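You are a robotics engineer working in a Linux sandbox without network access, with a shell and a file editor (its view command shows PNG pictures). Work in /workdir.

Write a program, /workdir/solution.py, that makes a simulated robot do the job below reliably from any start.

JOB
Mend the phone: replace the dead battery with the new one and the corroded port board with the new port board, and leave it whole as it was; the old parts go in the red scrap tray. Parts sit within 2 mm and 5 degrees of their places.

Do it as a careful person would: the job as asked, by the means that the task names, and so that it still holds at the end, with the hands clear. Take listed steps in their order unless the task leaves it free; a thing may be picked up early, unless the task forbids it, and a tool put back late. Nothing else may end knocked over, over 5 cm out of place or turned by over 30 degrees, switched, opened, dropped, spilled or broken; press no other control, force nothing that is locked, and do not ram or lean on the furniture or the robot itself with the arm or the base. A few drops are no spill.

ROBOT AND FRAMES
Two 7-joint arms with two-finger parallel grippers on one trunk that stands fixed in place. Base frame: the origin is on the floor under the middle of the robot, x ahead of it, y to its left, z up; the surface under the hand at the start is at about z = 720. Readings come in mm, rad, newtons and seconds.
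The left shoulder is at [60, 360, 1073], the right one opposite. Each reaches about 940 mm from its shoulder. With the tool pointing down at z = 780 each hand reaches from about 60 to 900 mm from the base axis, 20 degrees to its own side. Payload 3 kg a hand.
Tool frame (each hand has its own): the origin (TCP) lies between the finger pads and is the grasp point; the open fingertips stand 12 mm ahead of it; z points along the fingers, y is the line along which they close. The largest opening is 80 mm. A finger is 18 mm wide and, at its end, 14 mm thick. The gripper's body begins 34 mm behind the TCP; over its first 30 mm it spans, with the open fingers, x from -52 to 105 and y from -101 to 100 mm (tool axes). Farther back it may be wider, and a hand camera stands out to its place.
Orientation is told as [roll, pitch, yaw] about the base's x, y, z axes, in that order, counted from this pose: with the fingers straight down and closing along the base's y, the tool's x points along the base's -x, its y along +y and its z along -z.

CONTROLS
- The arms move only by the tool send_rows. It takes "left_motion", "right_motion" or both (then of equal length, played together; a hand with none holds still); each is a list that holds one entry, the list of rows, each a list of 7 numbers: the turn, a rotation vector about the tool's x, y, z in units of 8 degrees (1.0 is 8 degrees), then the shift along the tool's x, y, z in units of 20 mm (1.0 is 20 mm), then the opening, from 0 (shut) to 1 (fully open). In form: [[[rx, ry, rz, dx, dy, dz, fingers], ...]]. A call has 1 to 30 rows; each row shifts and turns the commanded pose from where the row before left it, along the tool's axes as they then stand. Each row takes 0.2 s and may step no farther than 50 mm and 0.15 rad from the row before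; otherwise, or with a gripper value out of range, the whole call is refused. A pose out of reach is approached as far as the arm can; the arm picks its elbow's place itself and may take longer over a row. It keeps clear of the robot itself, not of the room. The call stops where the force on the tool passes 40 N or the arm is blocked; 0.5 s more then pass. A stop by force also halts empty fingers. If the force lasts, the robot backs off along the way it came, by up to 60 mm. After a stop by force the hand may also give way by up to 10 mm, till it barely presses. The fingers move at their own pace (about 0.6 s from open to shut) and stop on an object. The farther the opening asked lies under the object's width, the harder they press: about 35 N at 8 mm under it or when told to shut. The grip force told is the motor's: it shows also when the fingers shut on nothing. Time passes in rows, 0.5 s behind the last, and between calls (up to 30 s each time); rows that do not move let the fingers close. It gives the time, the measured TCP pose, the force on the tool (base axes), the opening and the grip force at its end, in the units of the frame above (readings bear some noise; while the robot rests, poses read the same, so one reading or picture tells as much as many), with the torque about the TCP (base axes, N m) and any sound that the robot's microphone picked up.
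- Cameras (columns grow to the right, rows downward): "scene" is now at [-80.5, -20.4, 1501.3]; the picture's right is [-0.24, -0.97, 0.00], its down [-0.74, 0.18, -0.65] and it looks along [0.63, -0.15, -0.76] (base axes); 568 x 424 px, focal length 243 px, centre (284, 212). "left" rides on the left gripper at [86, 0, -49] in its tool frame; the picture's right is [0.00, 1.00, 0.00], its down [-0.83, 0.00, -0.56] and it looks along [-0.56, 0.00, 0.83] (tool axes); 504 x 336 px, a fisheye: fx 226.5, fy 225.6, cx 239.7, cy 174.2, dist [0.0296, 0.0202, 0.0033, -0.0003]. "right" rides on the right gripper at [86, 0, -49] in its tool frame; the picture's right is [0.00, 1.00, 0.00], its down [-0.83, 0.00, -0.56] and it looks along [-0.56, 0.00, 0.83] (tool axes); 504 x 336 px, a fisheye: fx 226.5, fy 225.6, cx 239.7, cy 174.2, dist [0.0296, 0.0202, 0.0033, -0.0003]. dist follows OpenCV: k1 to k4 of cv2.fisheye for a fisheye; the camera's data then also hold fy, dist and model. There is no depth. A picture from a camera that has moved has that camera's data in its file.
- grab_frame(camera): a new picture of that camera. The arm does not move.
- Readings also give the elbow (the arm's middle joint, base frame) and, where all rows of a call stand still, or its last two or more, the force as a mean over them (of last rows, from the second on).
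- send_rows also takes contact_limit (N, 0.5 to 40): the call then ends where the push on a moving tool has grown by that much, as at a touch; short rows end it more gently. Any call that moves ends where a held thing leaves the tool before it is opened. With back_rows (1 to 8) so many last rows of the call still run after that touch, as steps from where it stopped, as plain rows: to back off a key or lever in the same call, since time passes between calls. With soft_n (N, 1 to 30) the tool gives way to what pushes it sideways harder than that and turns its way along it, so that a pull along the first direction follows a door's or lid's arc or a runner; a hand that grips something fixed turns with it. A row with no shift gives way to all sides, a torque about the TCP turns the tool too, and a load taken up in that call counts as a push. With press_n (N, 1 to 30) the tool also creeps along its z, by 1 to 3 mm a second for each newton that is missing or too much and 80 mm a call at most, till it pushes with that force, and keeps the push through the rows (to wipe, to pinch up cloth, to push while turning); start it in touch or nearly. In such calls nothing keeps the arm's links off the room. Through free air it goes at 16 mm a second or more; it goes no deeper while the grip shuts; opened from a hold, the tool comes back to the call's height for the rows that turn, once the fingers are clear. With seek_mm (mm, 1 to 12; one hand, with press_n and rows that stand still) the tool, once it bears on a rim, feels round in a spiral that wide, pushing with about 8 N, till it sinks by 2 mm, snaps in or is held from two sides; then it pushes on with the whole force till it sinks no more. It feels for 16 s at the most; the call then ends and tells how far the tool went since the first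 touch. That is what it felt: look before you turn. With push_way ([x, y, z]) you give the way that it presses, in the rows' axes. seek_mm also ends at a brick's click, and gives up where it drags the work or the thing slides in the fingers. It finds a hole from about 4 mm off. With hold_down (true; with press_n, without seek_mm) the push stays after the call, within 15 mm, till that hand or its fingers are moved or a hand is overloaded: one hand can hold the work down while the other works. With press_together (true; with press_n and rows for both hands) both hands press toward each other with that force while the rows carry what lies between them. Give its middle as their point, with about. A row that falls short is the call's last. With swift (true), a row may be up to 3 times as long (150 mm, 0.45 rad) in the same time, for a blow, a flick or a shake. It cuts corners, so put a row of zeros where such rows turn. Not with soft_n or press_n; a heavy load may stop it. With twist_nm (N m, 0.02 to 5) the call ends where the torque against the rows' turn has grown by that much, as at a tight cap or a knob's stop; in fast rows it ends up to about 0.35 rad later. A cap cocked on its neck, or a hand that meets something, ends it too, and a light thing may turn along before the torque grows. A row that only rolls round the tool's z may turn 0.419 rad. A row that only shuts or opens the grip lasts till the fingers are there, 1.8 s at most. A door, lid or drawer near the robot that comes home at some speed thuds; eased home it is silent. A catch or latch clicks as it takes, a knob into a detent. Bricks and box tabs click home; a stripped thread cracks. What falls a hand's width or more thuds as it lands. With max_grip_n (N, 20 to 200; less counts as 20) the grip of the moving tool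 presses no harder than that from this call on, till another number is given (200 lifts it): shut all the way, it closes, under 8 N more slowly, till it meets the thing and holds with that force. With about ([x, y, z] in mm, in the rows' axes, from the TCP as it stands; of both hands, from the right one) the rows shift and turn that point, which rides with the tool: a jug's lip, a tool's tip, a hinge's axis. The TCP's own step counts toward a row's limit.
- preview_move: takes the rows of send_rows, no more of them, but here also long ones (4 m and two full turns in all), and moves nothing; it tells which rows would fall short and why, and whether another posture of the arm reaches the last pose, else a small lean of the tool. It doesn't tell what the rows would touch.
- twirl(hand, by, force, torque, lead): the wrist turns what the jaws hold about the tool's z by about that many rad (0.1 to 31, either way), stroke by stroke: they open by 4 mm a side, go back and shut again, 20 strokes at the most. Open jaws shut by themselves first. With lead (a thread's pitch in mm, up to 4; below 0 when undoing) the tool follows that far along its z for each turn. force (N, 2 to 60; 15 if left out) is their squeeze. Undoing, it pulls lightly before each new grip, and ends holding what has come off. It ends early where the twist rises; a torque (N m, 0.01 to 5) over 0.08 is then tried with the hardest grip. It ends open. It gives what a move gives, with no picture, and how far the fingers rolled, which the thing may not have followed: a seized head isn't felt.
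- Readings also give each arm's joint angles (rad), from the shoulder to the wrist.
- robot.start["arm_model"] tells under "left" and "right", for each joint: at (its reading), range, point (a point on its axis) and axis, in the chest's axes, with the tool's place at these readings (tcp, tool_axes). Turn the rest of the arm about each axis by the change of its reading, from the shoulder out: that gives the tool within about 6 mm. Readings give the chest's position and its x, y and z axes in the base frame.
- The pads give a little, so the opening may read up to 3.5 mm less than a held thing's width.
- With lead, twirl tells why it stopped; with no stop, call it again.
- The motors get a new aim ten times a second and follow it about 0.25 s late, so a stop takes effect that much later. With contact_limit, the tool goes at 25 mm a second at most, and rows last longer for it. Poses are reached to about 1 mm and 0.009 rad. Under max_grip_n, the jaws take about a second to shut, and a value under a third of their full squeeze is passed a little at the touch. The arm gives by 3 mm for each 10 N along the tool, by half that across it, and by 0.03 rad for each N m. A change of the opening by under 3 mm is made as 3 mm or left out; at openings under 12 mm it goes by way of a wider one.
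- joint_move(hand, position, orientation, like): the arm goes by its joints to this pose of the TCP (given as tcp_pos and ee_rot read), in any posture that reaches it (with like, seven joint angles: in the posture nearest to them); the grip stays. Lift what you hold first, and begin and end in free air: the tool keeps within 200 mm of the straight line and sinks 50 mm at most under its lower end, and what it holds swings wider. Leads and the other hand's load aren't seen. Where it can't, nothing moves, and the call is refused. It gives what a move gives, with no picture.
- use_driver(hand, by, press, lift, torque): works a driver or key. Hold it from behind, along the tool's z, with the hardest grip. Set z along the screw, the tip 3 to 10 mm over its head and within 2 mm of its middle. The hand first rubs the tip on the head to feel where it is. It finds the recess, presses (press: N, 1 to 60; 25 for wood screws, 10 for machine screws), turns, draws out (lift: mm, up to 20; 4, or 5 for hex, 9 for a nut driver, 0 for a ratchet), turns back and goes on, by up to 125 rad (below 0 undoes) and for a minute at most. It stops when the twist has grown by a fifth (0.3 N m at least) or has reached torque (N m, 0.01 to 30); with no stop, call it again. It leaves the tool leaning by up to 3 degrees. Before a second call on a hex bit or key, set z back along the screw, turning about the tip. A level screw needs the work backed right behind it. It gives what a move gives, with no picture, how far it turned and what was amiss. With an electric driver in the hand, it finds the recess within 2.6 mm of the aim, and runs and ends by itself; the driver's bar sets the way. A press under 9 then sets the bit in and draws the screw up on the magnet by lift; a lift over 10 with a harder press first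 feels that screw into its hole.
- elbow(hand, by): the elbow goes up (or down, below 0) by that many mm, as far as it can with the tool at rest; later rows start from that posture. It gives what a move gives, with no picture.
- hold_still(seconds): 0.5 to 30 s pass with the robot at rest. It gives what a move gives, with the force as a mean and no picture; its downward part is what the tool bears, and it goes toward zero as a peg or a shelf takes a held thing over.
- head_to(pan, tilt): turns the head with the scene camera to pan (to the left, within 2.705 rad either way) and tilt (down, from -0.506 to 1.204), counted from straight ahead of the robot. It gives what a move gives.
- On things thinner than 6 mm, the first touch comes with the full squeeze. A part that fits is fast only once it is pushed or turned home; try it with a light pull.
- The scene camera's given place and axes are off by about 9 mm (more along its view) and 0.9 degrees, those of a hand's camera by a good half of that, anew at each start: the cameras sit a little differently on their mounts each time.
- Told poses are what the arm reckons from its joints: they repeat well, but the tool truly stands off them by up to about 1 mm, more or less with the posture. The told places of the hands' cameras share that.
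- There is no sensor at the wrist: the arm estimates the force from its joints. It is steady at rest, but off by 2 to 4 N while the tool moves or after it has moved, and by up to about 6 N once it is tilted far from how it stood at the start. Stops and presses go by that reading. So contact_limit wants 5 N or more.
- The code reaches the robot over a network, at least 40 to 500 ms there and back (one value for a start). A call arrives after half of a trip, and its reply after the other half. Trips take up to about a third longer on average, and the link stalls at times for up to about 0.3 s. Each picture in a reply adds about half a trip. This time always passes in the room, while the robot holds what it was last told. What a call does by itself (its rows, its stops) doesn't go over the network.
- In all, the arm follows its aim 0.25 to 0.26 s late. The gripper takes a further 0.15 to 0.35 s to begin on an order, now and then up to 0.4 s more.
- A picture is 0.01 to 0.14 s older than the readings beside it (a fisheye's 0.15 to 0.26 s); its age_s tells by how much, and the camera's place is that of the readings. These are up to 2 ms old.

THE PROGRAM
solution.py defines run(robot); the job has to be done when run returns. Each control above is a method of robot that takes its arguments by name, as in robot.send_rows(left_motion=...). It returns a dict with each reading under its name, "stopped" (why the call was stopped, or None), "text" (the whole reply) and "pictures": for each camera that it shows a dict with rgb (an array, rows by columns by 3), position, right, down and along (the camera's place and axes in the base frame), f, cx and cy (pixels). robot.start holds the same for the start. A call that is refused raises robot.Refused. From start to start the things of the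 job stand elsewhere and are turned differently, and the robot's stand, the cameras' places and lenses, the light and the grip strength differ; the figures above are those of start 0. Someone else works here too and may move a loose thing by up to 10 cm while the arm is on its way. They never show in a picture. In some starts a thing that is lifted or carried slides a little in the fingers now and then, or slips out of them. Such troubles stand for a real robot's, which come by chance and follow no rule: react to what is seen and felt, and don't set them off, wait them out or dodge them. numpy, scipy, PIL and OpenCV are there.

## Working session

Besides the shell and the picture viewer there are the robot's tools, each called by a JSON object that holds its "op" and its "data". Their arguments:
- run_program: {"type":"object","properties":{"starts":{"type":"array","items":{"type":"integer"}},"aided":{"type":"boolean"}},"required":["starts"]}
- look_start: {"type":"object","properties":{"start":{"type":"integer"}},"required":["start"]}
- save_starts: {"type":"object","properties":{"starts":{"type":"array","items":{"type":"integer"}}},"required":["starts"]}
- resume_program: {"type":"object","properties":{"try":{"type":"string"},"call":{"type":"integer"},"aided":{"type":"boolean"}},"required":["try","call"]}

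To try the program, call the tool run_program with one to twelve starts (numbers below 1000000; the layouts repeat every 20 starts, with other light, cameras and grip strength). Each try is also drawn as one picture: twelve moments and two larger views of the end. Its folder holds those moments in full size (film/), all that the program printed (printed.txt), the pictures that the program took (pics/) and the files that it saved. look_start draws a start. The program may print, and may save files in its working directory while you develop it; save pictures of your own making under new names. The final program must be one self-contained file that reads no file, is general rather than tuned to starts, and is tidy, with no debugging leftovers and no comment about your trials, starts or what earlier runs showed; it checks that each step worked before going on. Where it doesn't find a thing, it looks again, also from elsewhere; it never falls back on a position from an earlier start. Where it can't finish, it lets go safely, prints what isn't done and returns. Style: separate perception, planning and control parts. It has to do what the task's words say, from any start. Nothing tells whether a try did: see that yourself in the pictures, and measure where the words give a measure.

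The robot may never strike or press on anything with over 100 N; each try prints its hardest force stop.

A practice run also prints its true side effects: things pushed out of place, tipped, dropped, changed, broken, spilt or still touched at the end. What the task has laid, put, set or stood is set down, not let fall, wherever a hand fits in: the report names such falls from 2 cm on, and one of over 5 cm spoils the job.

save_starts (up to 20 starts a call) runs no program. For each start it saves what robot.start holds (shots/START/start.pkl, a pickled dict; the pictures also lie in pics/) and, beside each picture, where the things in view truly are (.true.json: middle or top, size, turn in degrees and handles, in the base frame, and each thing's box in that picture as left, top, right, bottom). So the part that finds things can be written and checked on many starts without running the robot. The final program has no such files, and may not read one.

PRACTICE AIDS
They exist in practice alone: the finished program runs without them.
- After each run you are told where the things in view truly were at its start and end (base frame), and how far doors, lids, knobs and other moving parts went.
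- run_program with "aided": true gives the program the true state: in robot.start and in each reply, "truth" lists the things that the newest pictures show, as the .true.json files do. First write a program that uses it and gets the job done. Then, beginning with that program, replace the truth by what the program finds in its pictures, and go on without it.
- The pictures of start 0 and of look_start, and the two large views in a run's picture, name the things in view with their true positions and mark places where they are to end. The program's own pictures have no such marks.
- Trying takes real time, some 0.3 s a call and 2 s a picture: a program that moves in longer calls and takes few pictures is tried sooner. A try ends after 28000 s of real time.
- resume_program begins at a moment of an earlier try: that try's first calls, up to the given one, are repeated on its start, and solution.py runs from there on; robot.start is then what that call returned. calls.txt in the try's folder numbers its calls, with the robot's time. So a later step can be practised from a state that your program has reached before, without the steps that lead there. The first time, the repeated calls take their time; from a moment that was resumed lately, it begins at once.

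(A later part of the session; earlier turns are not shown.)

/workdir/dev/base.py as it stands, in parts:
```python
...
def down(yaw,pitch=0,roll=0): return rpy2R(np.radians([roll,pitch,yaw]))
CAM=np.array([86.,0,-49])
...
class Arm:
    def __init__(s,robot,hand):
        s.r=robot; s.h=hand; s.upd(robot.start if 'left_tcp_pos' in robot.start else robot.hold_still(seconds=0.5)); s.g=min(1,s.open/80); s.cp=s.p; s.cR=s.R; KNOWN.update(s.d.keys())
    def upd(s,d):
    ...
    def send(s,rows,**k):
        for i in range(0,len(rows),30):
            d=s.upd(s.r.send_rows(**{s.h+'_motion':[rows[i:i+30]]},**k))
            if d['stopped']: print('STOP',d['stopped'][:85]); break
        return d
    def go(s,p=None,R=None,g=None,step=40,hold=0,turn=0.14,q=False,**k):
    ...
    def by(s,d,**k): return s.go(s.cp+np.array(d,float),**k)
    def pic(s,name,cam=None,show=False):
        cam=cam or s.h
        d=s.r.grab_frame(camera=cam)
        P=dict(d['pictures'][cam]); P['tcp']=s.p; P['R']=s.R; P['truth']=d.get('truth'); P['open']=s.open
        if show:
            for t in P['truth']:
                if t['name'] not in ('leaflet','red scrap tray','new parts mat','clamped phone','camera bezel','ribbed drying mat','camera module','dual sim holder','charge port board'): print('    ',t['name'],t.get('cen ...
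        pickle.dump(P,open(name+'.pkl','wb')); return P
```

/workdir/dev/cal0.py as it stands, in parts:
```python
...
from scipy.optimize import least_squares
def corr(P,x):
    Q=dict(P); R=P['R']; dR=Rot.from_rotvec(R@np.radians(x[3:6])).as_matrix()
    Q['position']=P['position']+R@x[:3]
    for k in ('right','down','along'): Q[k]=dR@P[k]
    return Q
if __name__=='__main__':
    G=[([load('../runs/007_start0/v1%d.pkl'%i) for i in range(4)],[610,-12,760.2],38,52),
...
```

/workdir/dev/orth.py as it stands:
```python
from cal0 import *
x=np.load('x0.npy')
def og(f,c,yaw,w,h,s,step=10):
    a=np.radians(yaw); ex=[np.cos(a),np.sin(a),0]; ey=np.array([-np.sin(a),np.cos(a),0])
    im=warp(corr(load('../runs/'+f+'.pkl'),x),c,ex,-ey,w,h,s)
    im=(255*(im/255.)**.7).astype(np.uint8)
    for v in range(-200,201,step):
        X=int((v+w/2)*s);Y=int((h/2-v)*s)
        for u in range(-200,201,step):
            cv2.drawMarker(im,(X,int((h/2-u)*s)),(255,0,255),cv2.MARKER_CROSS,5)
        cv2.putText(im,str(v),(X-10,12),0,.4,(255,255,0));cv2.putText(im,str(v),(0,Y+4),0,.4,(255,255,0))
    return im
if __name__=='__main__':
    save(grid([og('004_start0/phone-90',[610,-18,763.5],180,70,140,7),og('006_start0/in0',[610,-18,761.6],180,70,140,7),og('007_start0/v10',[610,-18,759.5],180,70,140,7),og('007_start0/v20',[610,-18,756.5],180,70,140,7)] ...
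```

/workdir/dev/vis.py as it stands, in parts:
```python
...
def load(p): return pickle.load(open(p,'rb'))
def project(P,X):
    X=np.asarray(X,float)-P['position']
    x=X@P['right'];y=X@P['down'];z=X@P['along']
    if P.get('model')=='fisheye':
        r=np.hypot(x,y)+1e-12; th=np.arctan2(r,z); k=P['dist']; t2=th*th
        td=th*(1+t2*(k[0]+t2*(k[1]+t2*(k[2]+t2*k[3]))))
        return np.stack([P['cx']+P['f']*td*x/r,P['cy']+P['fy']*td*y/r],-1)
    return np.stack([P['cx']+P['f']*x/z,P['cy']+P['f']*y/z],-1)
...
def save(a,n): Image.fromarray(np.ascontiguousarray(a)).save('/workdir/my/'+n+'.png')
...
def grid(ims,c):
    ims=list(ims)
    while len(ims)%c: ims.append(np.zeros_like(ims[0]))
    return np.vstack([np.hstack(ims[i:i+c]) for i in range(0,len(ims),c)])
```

View /workdir/my/a.png

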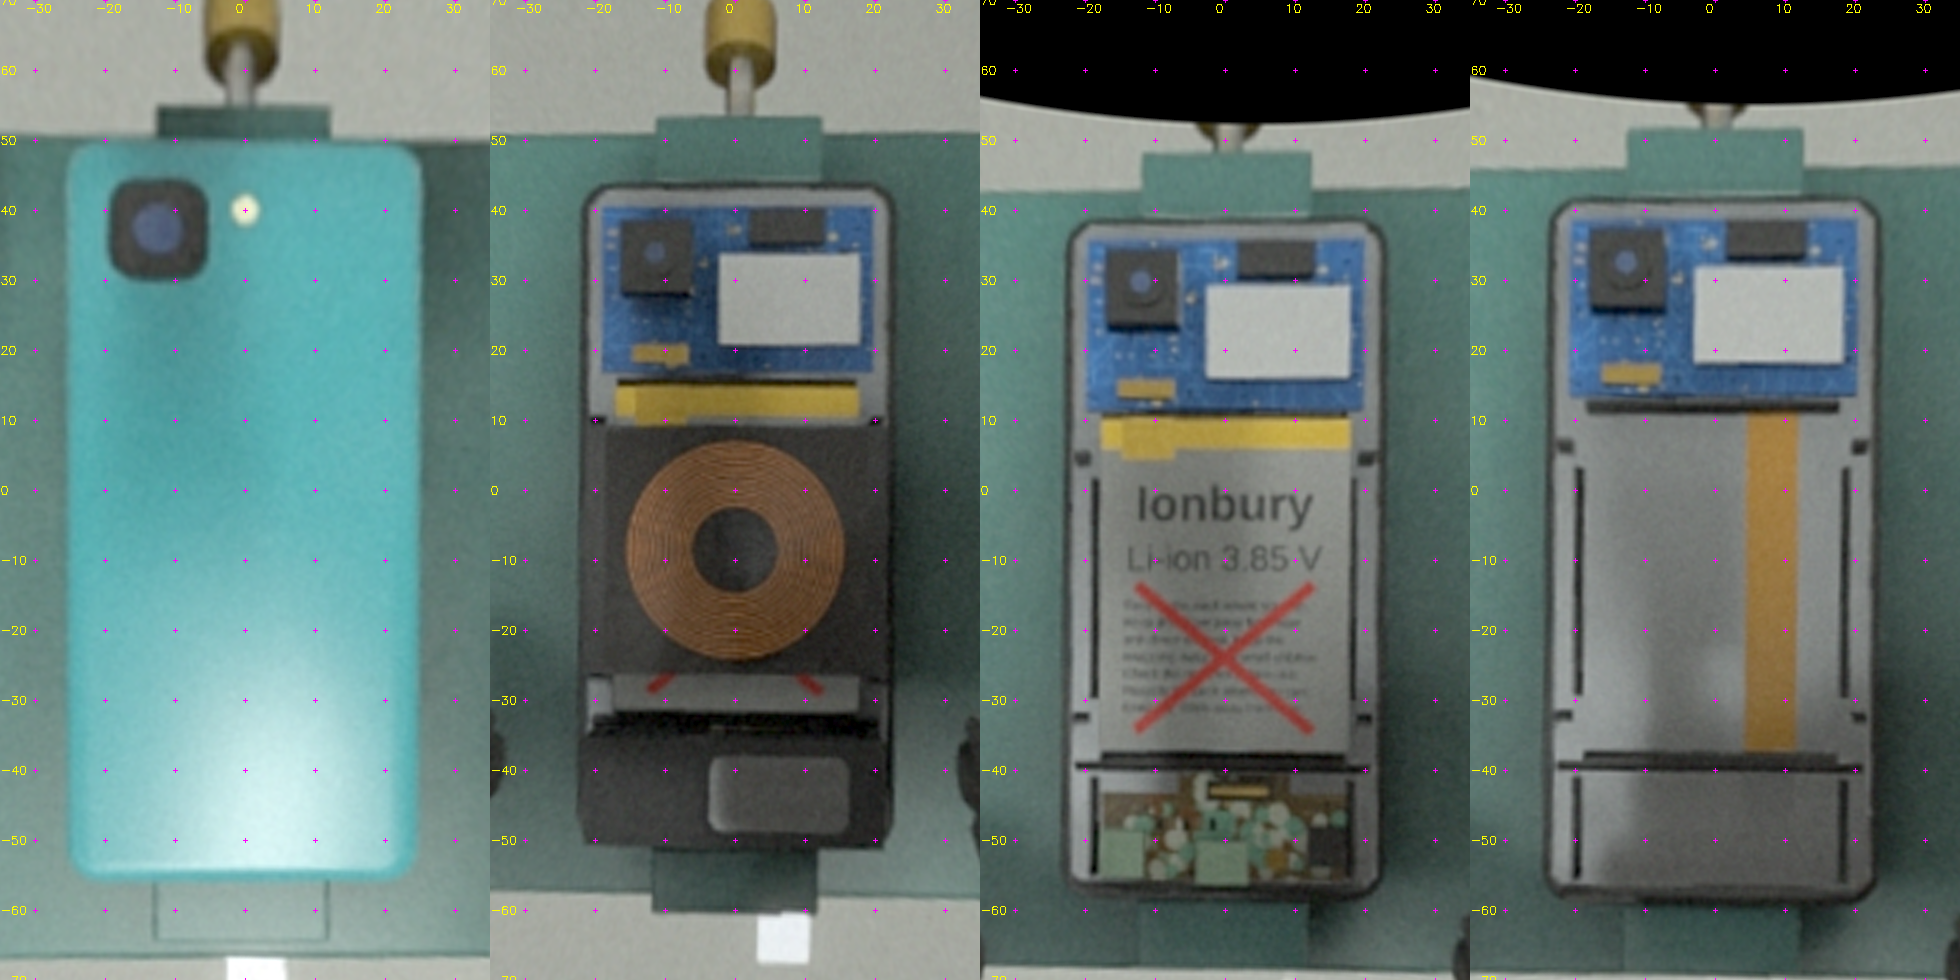

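View /workdir/my/b.png

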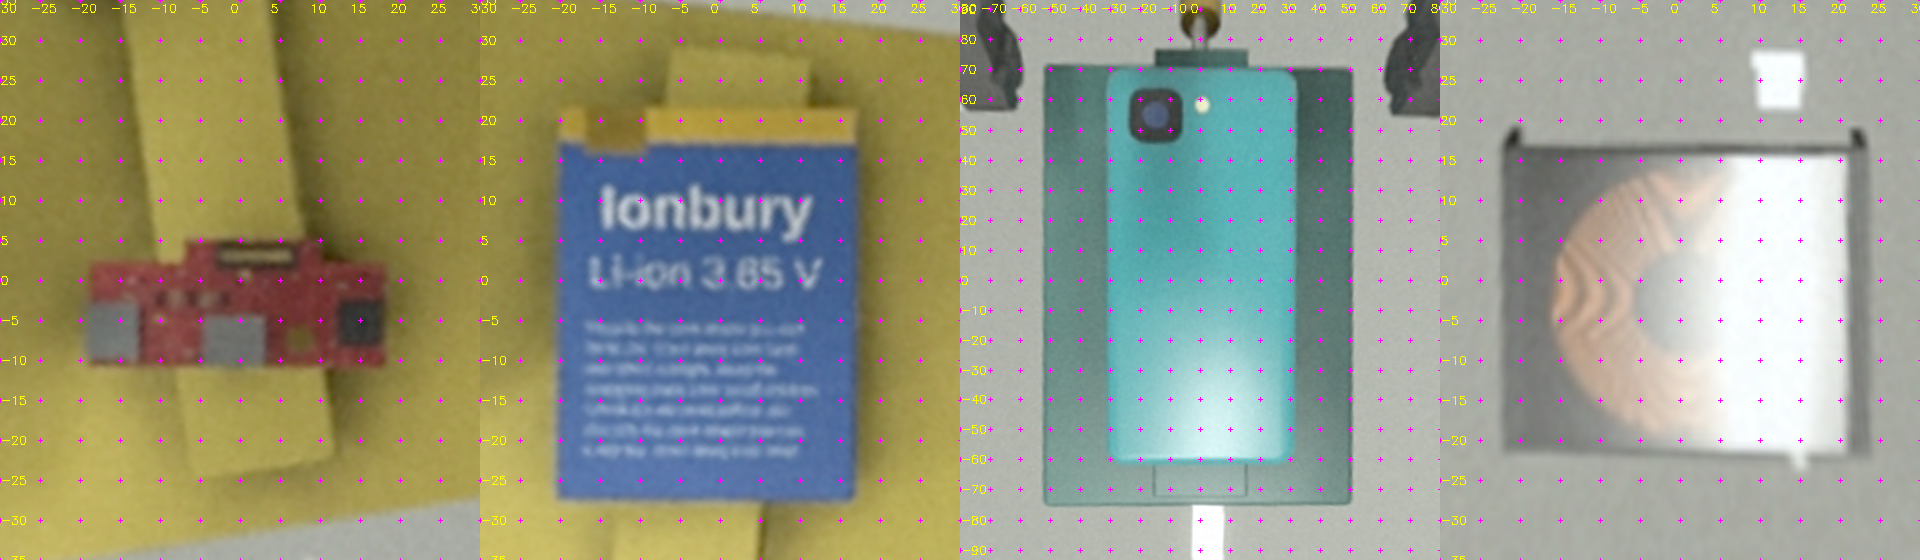

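```bash
cd /workdir/dev; cat > cal2.py <<'E'
from cal0 import *
from scipy.ndimage import map_coordinates as mc
def edges(P,X,N,ch,k):
    a=P['rgb'].astype(float)@ch
    T=np.cross([0,0,1],N); uv=project(P,X); t=project(P,X+T*.3)-uv; t/=np.linalg.norm(t,axis=1)[:,None]
    n=np.c_[t[:,1],-t[:,0]]; n*=np.sign(((project(P,X+N*.3)-uv)*n).sum(1))[:,None]
    s=np.arange(-k-1,k+1.01,.25); q=uv[:,None,None]+n[:,None,None]*s[None,:,None,None]+t[:,None,None]*np.arange(-2,3)[None,None,:,None]
    pr=mc(a,[q[...,1],q[...,0]],order=3).mean(2); g=pr[:,:-8]-pr[:,8:]; i=g.argmax(1)
    return uv+n*s[4:-4][i][:,None],n,g.max(1)>6
def line(c,yaw,a,b,n=10):
    R=Rot.from_euler('z',yaw,degrees=True); a=np.array(a,float);b=np.array(b,float); d=(b-a)/np.linalg.norm(b-a)
    return R.apply(np.linspace(a,b,n))+c,R.apply(np.tile([d[1],-d[0],0],(n,1)))
O=[]
for f in ('bat0','bat-90'):
    P=load('../runs/004_start0/%s.pkl'%f)
    for a,b in (((22,-26,0),(22,20,0)),((-22,20,0),(-22,-26,0)),((-19,-29,0),(19,-29,0))): O.append((P,*line([452,-167,734.3],-145,a,b),[-1,0,1],0))
th=np.linspace(0,6.28,40)[:-1]; N=np.c_[np.cos(th),np.sin(th),0*th]
for i in (0,2,3,4): O.append((load('../runs/006_start0/in%d.pkl'%i),N*19.5+[610,-12,761.8],N,[1,0,-1],1))
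for f in ('phone0','phone-90'):
    P=load('../runs/004_start0/%s.pkl'%f)
    for a,b in (((30,-50,0),(30,50,0)),((-30,50,0),(-30,-50,0)),((-20,-63,0),(20,-63,0)),((20,63,0),(-20,63,0))): O.append((P,*line([610,-18,761.5],180,a,b),[-1,.5,.5],0))
x=np.array([3.5,4.5,-4,0,0,0,0])
for k in (8,6,4,2,2):
    M=[edges(corr(P,x),X+N*x[6]*r,N,ch,k) for P,X,N,ch,r in O]
    def res(x): return np.concatenate([((project(corr(P,x),X+N*x[6]*r)-m[0])*m[1]).sum(1)*m[2] for (P,X,N,ch,r),m in zip(O,M)])
    o=least_squares(res,x,loss='cauchy',f_scale=k/5); x=o.x; print(x.round(2),np.median(abs(o.fun)))
np.save('x0.npy',x[:6])
E
python3 cal2.py; python3 -c "
from orth import *
A=grid([og('004_start0/phone-90',[610,-18,763.5],180,70,140,6),og('006_start0/in2',[610,-18,761.6],180,70,140,6),og('007_start0/v10',[610,-18,759.5],180,70,140,6),og('007_start0/v20',[610,-18,756.5],180,70,140,6)],4)
B=grid([og('004_start0/port0',[411,-92,732.4],-160,52.5,52.5,8,5),og('004_start0/bat0',[452,-167,734.6],-145,70,70,6),og('004_start0/phone-90',[610,-18,736],180,210,210,2,20),og('007_start0/spkd',[521,20,726],180,70,70,6)],4)
save(np.vstack([A,B]),'a')"
```

```text
[ 5.76  1.61 -1.08 -0.42 -1.49  0.87 -0.56] 0.8143445299252934
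[ 5.57  1.32 -1.65 -0.48 -1.3   0.83 -0.34] 0.645916339243157
[ 5.39  0.95 -2.16 -0.57 -1.12  0.77 -0.28] 0.35987211807455277
[ 5.23  0.84 -2.29 -0.51 -1.04  0.66 -0.29] 0.2557191817401705
[ 5.35  0.84 -2.16 -0.56 -1.11  0.73 -0.3 ] 0.23112139409750243
```

View /workdir/my/a.png

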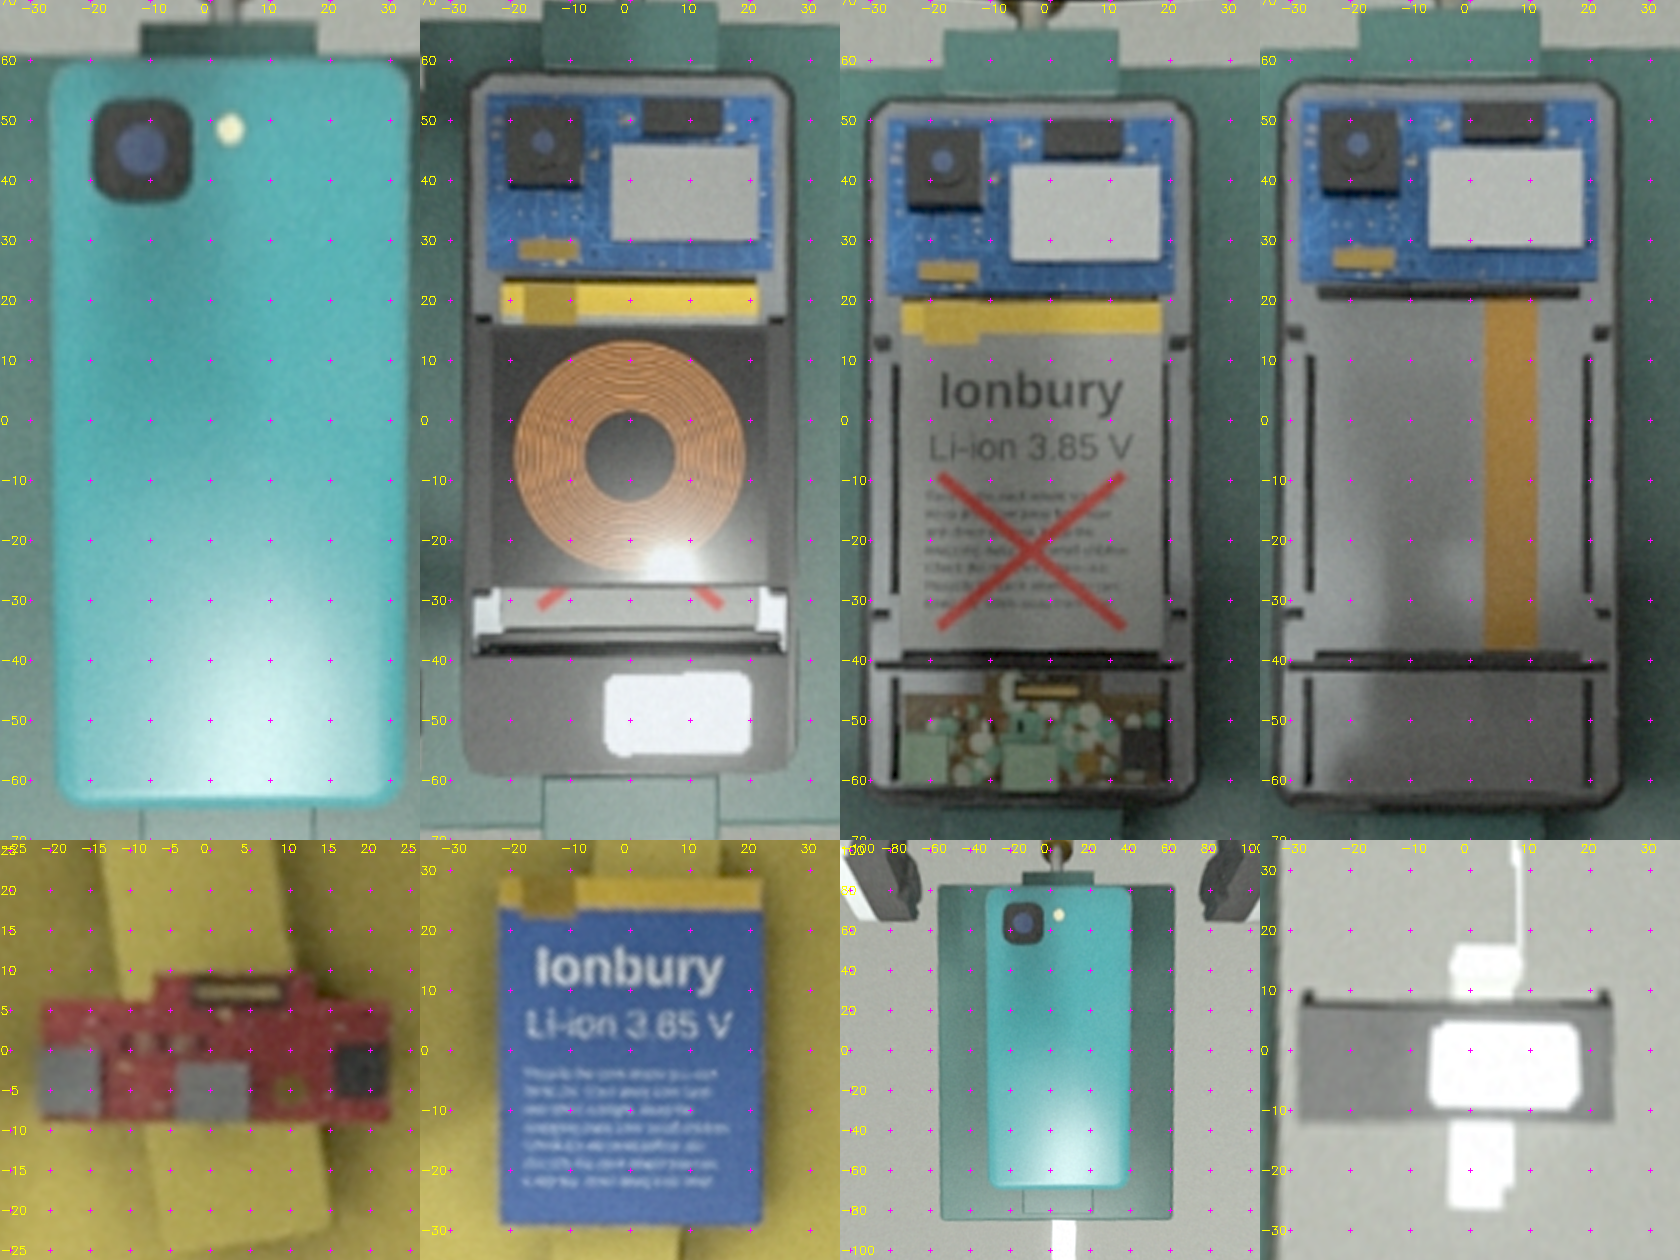

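```bash
cd /workdir/dev; sed -i 's/^x=np.array(\[3.5/if __name__!="__main__": raise_=1\nx=np.array([3.5/' cal2.py; python3 - <<'E'
src=open('cal2.py').read().split('if __name__')[0]
exec(src)
for f in ('006_start0/in1',): O.append((load('../runs/%s.pkl'%f),N*19.5+[610,-12,761.8],N,[1,0,-1],1))
for f in ['007_start0/v%d%d'%(i,j) for i in (1,2) for j in range(3)]+['006_start0/in%d'%i for i in range(5)]:
    P=load('../runs/%s.pkl'%f)
    for a,b in (((24.5,29,0),(24.5,53,0)),((-24.5,53,0),(-24.5,29,0)),((0,56,0),(-22,56,0)),((-22,26,0),(22,26,0))): O.append((P,*line([610,-18,756.7],180,a,b),[-1,0,1],0))
x0=np.load('x0.npy')
ids=list({id(o[0]):o[0] for o in O}.values())
Ms={}
for P in ids:
    OO=[o for o in O if o[0] is P]; d=np.zeros(3)
    for k in (12,8,4,2,2):
        M=[edges(corr(P,x0),X-N*.3*r+d,N,ch,k) for P,X,N,ch,r in OO]
        def res(d): return np.concatenate([((project(corr(P,x0),X-N*.3*r+d)-m[0])*m[1]).sum(1)*m[2] for (P,X,N,ch,r),m in zip(OO,M)]+[d[2:]*(k>4)*5])
        o=least_squares(res,d,loss='cauchy',f_scale=k/3); d=o.x
    for oo,m in zip(OO,M): Ms[id(oo)]=m
    print(np.degrees(Rot.from_matrix(P['R']@np.diag([-1,1,-1])).as_euler('xyz')).round(0),d.round(2),np.median(abs(o.fun)).round(2),(P['R'].T@(P['position']-P['tcp'])).round(1))
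def res(x): return np.concatenate([((project(corr(o[0],x),o[1]+o[2]*x[6]*o[4]+x[7:10])-Ms[id(o)][0])*Ms[id(o)][1]).sum(1)*Ms[id(o)][2] for o in O])
o=least_squares(res,np.zeros(10),loss='soft_l1',f_scale=.5); print(o.x.round(2),np.median(abs(o.fun)))
E
```

```text
[ 0. 20. -0.] [-0.28  0.14  0.37] 0.03 [ 85.3   2.6 -48.4]
[  0.  20. -90.] [-3.71  2.94  0.09] 0.0 [ 88.3   0.4 -47.6]
[ 0. 34. 90.] [2.92 3.12 0.03] 0.03 [ 83.2  -0.9 -50. ]
[ 0. 34.  0.] [ 0.06  0.02 -0.23] 0.01 [ 85.1   2.8 -48.7]
[ 0. -0. -0.] [-0.58 -0.09  0.41] 0.13 [ 85.3   2.1 -48.3]
[  0. -20.  -0.] [-1.11 -0.08  0.85] 0.25 [ 85.6   2.6 -47.9]
[-0. 20. -0.] [ 0.38  0.16 -0.03] 0.24 [ 85.1   2.4 -48.5]
[ -0.  20. -90.] [-3.35  2.    0.35] 0.23 [ 88.1   0.5 -47.7]
[ 0.  0. 90.] [2.36 2.5  0.59] 0.03 [ 83.5  -1.  -48.3]
[ 0. 34. 90.] [3.31 4.85 1.16] 0.32 [ 83.   -1.  -49.6]
[-0.  0. 90.] [2.95 5.3  0.23] 0.03 [ 83.6  -0.8 -48.3]
[-0. -0.  0.] [-2.25  2.16  2.31] 0.05 [ 85.4   2.4 -48.4]
[ 0. 34. 90.] [3.53 3.48 1.29] 0.22 [ 83.7  -1.1 -49.9]
[-0.  0. 90.] [3.45 1.88 0.71] 0.01 [ 83.7  -1.  -48.5]
[ 0.  0. -0.] [-1.91  1.61  2.12] 0.02 [ 85.3   2.4 -48.3]
[ 0. 34. 90.] [2.91 3.37 1.41] 0.13 [ 83.2  -0.9 -50. ]
[ 0.  0. 90.] [2.47 1.45 1.69] 0.24 [ 83.5  -1.  -48.3]
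[ 0. 34.  0.] [0.15 0.35 2.36] 0.23 [ 85.1   2.8 -48.7]
[ 0. -0. -0.] [-5.04  3.86  8.86] 0.27 [ 85.3   2.1 -48.3]
[  0. -20.  -0.] [-10.07   3.37   7.53] 0.24 [ 85.6   2.6 -47.9]
[ 3.07  4.01 -1.3  -0.6  -0.31  0.9  -0.49 -0.19  3.02 -1.12] 0.40124836275303194
```

```bash
cd /workdir/dev; python3 - <<'E'
s=open('cal0.py').read()
a=s.index('def corr'); b=s.index('if __name__')
s=s[:a]+'''A0=np.array([[0,1,0],[-.8275,0,-.5615],[-.5615,0,.8275]]); A0/=np.linalg.norm(A0,axis=1)[:,None]
def corr(P,x):
    Q=dict(P); R=P['R']
    Q['position']=P['tcp']+R@(np.array([86,0,-49])+x[:3])
    Q['right'],Q['down'],Q['along']=(R@Rot.from_rotvec(np.radians(x[3:6])).as_matrix()@A0.T).T
    return Q
'''
open('cal0.py','w').write(s)
E
python3 - <<'E'
src=open('cal2.py').read().split('if __name__')[0]
exec(src)
for f in ('006_start0/in1',): O.append((load('../runs/%s.pkl'%f),N*19.5+[610,-12,761.8],N,[1,0,-1],1))
x=np.array([4.5,3.3,-1.6,-.5,-1,.7,-.3,0,0,0])
for k in (8,6,4,2,2):
    M=[edges(corr(P,x),X+N*x[6]*r+x[7:],N,ch,k) for P,X,N,ch,r in O]
    def res(x): return np.concatenate([((project(corr(P,x),X+N*x[6]*r+x[7:])-m[0])*m[1]).sum(1)*m[2] for (P,X,N,ch,r),m in zip(O,M)]+[x[9:]*5])
    o=least_squares(res,x,loss='cauchy',f_scale=k/5); x=o.x; print(x.round(2),np.median(abs(o.fun)))
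np.save('x0.npy',x[:6])
R0=np.diag([-1.,1,-1])
for s in range(6):
    d=load('../shots/%d/start.pkl'%s)
    for h in ('left','right'):
        P=d['pictures'][h]; R=Rot.from_euler('xyz',d[h+'_ee_rot']).as_matrix()@R0
        print((R.T@(P['position']-d[h+'_tcp_pos'])).round(1),(R.T@P['along']).round(4),end=' ')
    print()
E
python3 -c "
from orth import *
A=grid([og('004_start0/phone-90',[610,-18,763.5],180,70,140,6),og('006_start0/in0',[610,-18,761.6],180,70,140,6),og('007_start0/v10',[610,-18,758.5],180,70,140,6),og('007_start0/v20',[610,-18,756.5],180,70,140,6)],4)
save(A,'a')"
```

```text
[ 3.81  4.5  -2.43 -0.19 -0.31  0.84 -0.3  -0.84  0.39 -0.12] 0.2959275930079388
[ 3.83  4.5  -2.41 -0.19 -0.32  0.86 -0.3  -0.84  0.38 -0.09] 0.256109166711747
[ 3.89  4.57 -2.36 -0.14 -0.36  0.85 -0.3  -0.84  0.34 -0.08] 0.24981648514814192
[ 4.    4.66 -2.24 -0.07 -0.42  0.86 -0.3  -0.82  0.28 -0.04] 0.23735316809387422
[ 3.98  4.58 -2.25 -0.11 -0.41  0.87 -0.28 -0.81  0.28 -0.05] 0.2496085048196768
[ 85.5  -0.  -48.9] [-0.5617 -0.0015  0.8273] [ 85.2   2.3 -48.3] [-5.625e-01  2.000e-04  8.269e-01] 
[ 85.8   0.5 -49.1] [-5.626e-01  2.000e-04  8.268e-01] [ 87.9   0.9 -48.5] [-0.5622 -0.0019  0.827 ] 
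[ 86.    0.5 -48.7] [-0.5618  0.0011  0.8273] [ 88.1   0.  -48.5] [-0.5615  0.0012  0.8275] 
[ 85.7   0.2 -49.1] [-0.5625 -0.0014  0.8268] [ 87.2   1.4 -48.8] [-0.562  -0.0009  0.8272] 
[ 86.   -0.5 -48.9] [-5.617e-01 -5.000e-04  8.274e-01] [ 84.2  -2.  -48.4] [-5.619e-01  5.000e-04  8.272e-01] 
[ 85.5  -0.4 -48.7] [-0.5634 -0.001   0.8262] [ 83.6   2.  -48.1] [-0.5636 -0.0009  0.8261] 
```

View /workdir/my/a.png

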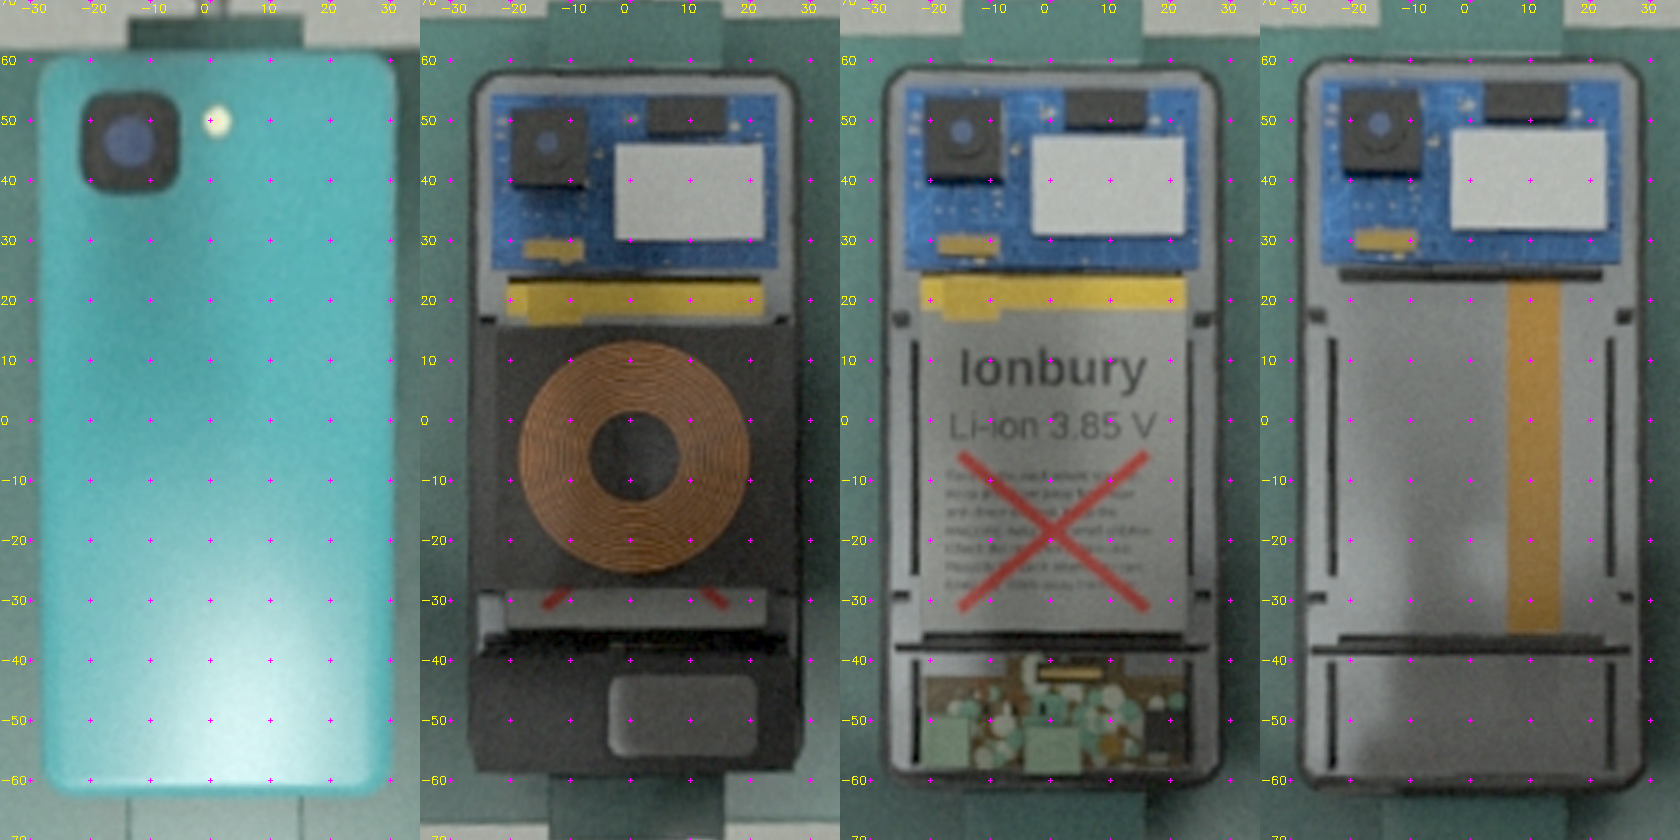

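```bash
cd /workdir; cat > dev/e6.py <<'E'
def run(robot):
    a=Arm(robot,'right'); b=Arm(robot,'left')
    R=down(90); rng=np.random.default_rng(0)
    b.go([390,360,1050],q=True); a.go([390,-360,1050],q=True)
    robot.head_to(pan=-0.1,tilt=0.85); a.pic('scene','scene')
    a.go([500,-100,950],R,q=True)
    d=robot.preview_move(right_motion=[[[0,0,0,0,0,0,1],[0,0,0,0,-30,0,1]]]); print(d['text'],list(d.keys()))
    def err(T): return np.r_[a.p-T,np.degrees(Rot.from_matrix(a.R@R.T).as_rotvec())]
    for mode in ('gain1','gain.5','dither','redo','slow'):
        E=[]
        for k in range(6):
            T=np.array([610,-18,800.])+rng.uniform(-30,30,3)*[1,1,.2]
            a.go(T+rng.uniform(-60,60,3)*[1,1,0]+[0,0,10],R,q=True)
            a.go(T+[0,0,10],R,q=True); a.go(T,R,step=3,q=True); e=[err(T)]
            for i in range(4):
                if mode=='gain1': a.by(T-a.p,q=True)
                if mode=='gain.5': a.by((T-a.p)*.5,q=True)
                if mode=='slow': a.go(a.cp+(T-a.p),step=0.12,q=True)
                if mode=='redo': c=a.cp+(T-a.p)*.7; a.go(c+[0,0,5],q=True); a.go(c,step=1.5,q=True)
                if mode=='dither':
                    c=a.cp+(T-a.p)*(.5 if i else 0); pts=[a.cp]+[c+2.5*.7**j*np.array([np.cos(2.1*j),np.sin(2.1*j),0]) for j in range(7)]+[c]
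                    a.send([[0,0,0,*map(float,R.T@(q-p)/20),1] for p,q in zip(pts,pts[1:])]); a.cp=c
                e.append(err(T))
            E.append(e)
        E=np.array(E); print(mode); print(np.sqrt((E**2).mean(0)).round(2)); print(E[0,:,:3].round(1).tolist()); print(E[1,:,:3].round(1).tolist())
    k=0
    for yaw,pitch,dist,off in ((90,0,130,0),(90,0,120,45),(135,0,130,30),(180,0,150,30),(225,0,120,40),(45,0,170,0),(0,0,125,40),(-45,0,130,20),(0,30,130,0),(90,30,130,0),(90,-20,190,0),(0,-30,170,0)):
        R=down(yaw,pitch); c=np.array([610,-18,758])-R@np.array([-.56,0,.83])*dist-down(yaw)[:,0]*off
        a.go(c-R@CAM+[0,0,20],R,g=80,q=True); a.go(c-R@CAM,R,hold=1,q=True); a.pic('cl%d'%k); k+=1; a.by([0,0,20],q=True)
E
cat dev/base.py dev/e6.py > solution.py
```

```text
(no output)
```

{"op": "run_program", "data": {"starts": [0], "aided": true}}

```text
start 0: the program ran to its end; ended at 425 s after 294 calls; force stops 0; side effects: none; picture: runs/009_start0/film.png
truly, at the start (base frame, mm): new port board middle [411.0, -92.0, 732.0], turned -160.0 degrees; new battery middle [452.0, -167.0, 732.0], turned -145.0 degrees; back cover middle [610.0, -18.0, 759.0], turned -180.0 degrees; red scrap tray top [805.0, -143.0, 724.0], turned -180.0 degrees; new parts mat middle [435.0, -136.0, 725.0], turned -151.0 degrees; leaflet middle [648.0, -401.0, 853.0], turned -180.0 degrees; clamped phone middle [610.0, -27.0, 740.0], turned -180.0 degrees
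truly, at the end (base frame, mm): new port board middle [411.0, -92.0, 732.0], turned -160.0 degrees; new battery middle [452.0, -167.0, 732.0], turned -145.0 degrees; back cover middle [610.0, -18.0, 759.0], turned -180.0 degrees; red scrap tray top [805.0, -143.0, 724.0], turned -180.0 degrees; clamped phone middle [610.0, -27.0, 740.0], turned -180.0 degrees; new parts mat middle [435.0, -136.0, 725.0], turned -151.0 degrees; red scrap tray middle [805.0, -143.0, 734.0], turned -180.0 degrees; leaflet middle [648.0, -401.0, 853.0], turned -180.0 degrees
right hand would fall short: row 2 (row 2: the arm is stretched; short by 281.0 mm and 0.0 rad; no clear posture reaches the last pose from here) ['stopped', 'text', 'right hand would fall short', 'truth', 'pictures']
gain1
[[0.35 0.3  0.35 0.11 0.   0.01]
 [0.27 0.33 0.51 0.11 0.   0.01]
 [0.22 0.54 0.4  0.11 0.   0.01]
 [0.65 0.43 0.49 0.11 0.   0.01]
 [0.41 0.47 0.44 0.11 0.   0.01]]
[[-0.1, -0.2, 0.1], [-0.2, -0.3, 0.0], [-0.1, 0.8, 0.3], [1.0, -0.2, 0.0], [-0.2, -0.3, 0.0]]
[[-0.1, -0.2, -0.0], [0.0, -0.2, 0.3], [0.0, -0.1, 0.3], [0.0, 0.1, -0.9], [0.0, 0.0, 0.7]]
gain.5
[[0.37 0.39 0.17 0.11 0.   0.01]
 [0.43 0.37 0.22 0.11 0.   0.01]
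 [0.38 0.29 0.18 0.11 0.   0.01]
 [0.42 0.25 0.23 0.11 0.   0.01]
 [0.19 0.4  0.26 0.11 0.   0.01]]
[[0.0, 0.0, 0.1], [0.1, 0.0, 0.1], [0.0, 0.0, 0.1], [0.1, 0.0, 0.1], [0.1, 0.0, 0.1]]
[[-0.6, 0.3, 0.1], [0.4, 0.3, 0.4], [0.4, 0.3, 0.4], [-0.4, 0.2, -0.4], [-0.3, 0.1, -0.2]]
dither
[[0.32 0.77 0.37 0.11 0.   0.01]
 [0.4  0.85 0.55 0.11 0.   0.01]
 [0.16 0.41 0.29 0.11 0.   0.01]
 [0.27 0.27 0.37 0.11 0.   0.01]
 [0.4  0.23 0.29 0.11 0.   0.01]]
[[-0.5, 1.0, -0.1], [-0.0, 1.1, -0.3], [0.2, -0.1, -0.1], [-0.1, 0.0, -0.4], [0.2, 0.1, -0.1]]
[[0.4, 1.0, 0.0], [0.2, 1.1, -0.5], [-0.0, 0.4, -0.4], [-0.0, 0.3, -0.4], [0.2, 0.2, -0.2]]
redo
[[0.32 0.32 2.05 0.11 0.   0.01]
 [0.4  0.26 0.8  0.11 0.   0.01]
 [0.31 0.35 0.4  0.11 0.   0.01]
 [0.33 0.25 0.4  0.11 0.   0.01]
 [0.34 0.25 0.45 0.11 0.   0.01]]
[[0.4, 0.2, -0.6], [-0.0, 0.1, -0.6], [0.3, -0.3, 0.0], [-0.4, 0.3, 0.5], [0.3, -0.2, 0.2]]
[[-0.5, 0.3, -0.0], [0.7, 0.1, 0.3], [0.1, -0.5, 0.4], [-0.4, 0.2, 0.6], [-0.5, 0.2, 0.3]]
slow
[[1.62 2.35 4.22 0.1  0.   0.01]
 [0.94 1.14 0.5  0.1  0.   0.01]
 [0.5  0.55 0.45 0.1  0.   0.01]
 [0.31 0.26 0.44 0.1  0.   0.01]
 [0.35 0.4  0.32 0.1  0.   0.01]]
[[0.1, 0.3, 4.3], [0.2, 0.2, 0.3], [0.2, 0.2, 0.4], [0.2, 0.2, -0.7], [0.1, 0.4, 0.5]]
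[[0.1, 0.9, 4.6], [0.4, 0.8, 0.9], [0.4, -0.2, 0.1], [0.4, -0.2, 0.1], [-0.1, 0.7, -0.2]]
```

```bash
cd /workdir; D=$(ls -d runs/*|tail -1); head -c 900 $D/printed.txt; cd dev;  python3 -c "
from vis import *
D='../$D/'
save(np.vstack([grid([load(D+'cl%d.pkl'%n)['rgb'][::-1,::-1] for n in (0,1,3,6,10,11)],3)]),'a')
"
```

```text
right hand would fall short: row 2 (row 2: the arm is stretched; short by 281.0 mm and 0.0 rad; no clear posture reaches the last pose from here) ['stopped', 'text', 'right hand would fall short', 'truth', 'pictures']
gain1
[[0.35 0.3  0.35 0.11 0.   0.01]
 [0.27 0.33 0.51 0.11 0.   0.01]
 [0.22 0.54 0.4  0.11 0.   0.01]
 [0.65 0.43 0.49 0.11 0.   0.01]
 [0.41 0.47 0.44 0.11 0.   0.01]]
[[-0.1, -0.2, 0.1], [-0.2, -0.3, 0.0], [-0.1, 0.8, 0.3], [1.0, -0.2, 0.0], [-0.2, -0.3, 0.0]]
[[-0.1, -0.2, -0.0], [0.0, -0.2, 0.3], [0.0, -0.1, 0.3], [0.0, 0.1, -0.9], [0.0, 0.0, 0.7]]
gain.5
[[0.37 0.39 0.17 0.11 0.   0.01]
 [0.43 0.37 0.22 0.11 0.   0.01]
 [0.38 0.29 0.18 0.11 0.   0.01]
 [0.42 0.25 0.23 0.11 0.   0.01]
 [0.19 0.4  0.26 0.11 0.   0.01]]
[[0.0, 0.0, 0.1], [0.1, 0.0, 0.1], [0.0, 0.0, 0.1], [0.1, 0.0, 0.1], [0.1, 0.0, 0.1]]
[[-0.6, 0.3, 0.1], [0.4, 0.3, 0.4], [0.4, 0.3, 0.4], [-0.4, 0.2, 
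```

View /workdir/my/a.png

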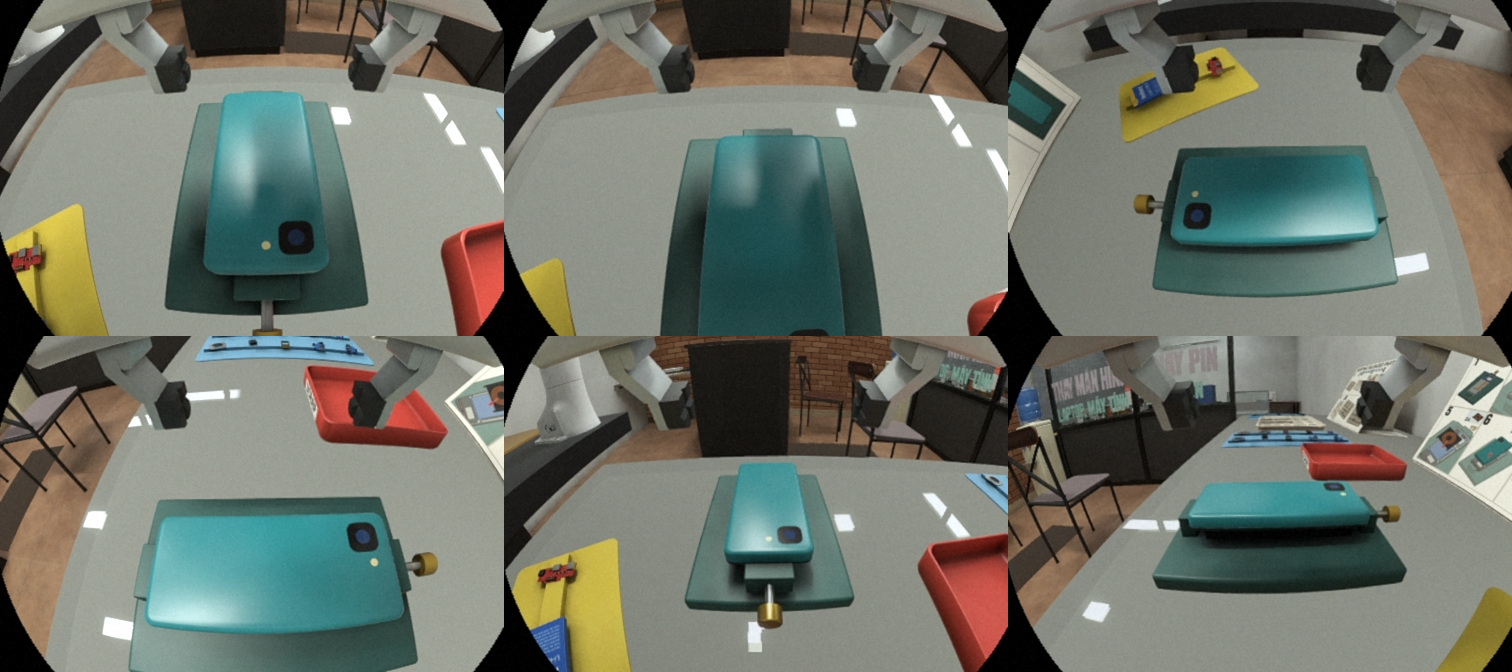

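```bash
cd /workdir; python3 -c "
import numpy as np
rng=np.random.default_rng(0)
for k in range(30):
    T=np.array([610,-18,800.])+rng.uniform(-30,30,3)*[1,1,.2]; U=T+rng.uniform(-60,60,3)*[1,1,0]+[0,0,10]
    if k>20 or np.hypot(U[0]-60,U[1]+360)>700: print(k,T.round(1),U.round(1),np.hypot(U[0]-60,U[1]+360).round())
"; sed -n 184,193p runs/009_start0/calls.txt
```

```text
1 [616.4  -4.2 800.5] [668.6  33.7 810.5] 725.0
4 [616.9 -25.  806. ] [674.6  -2.7 816. ] 711.0
15 [635.6  10.1 794.2] [679.3  67.8 804.2] 753.0
21 [633.3 -34.4 795.5] [607.9 -24.1 805.5] 643.0
22 [628.6 -14.4 797.5] [618.1  23.8 807.5] 677.0
23 [637.5 -25.8 800.6] [648.8  16.  810.6] 699.0
24 [604.4   6.6 794.5] [643.1  -3.6 804.5] 683.0
25 [580.6 -26.1 794.9] [598.9 -53.2 804.9] 620.0
26 [636.6 -40.4 804.4] [583.8 -54.7 814.4] 606.0
27 [609.3  10.6 803.3] [586.4 -17.  813.3] 628.0
28 [632.9 -17.4 798.1] [692.3 -39.4 808.1] 709.0
29 [6.328e+02 7.000e-01 8.020e+02] [687.8  51.8 812. ] 751.0
184 230.7 s send_rows
185 232.1 s send_rows
186 232.9 s send_rows
187 234.4 s send_rows
188 235.5 s send_rows
189 236.5 s send_rows
190 238.0 s send_rows
191 238.8 s send_rows
192 240.3 s send_rows
193 241.1 s send_rows
```

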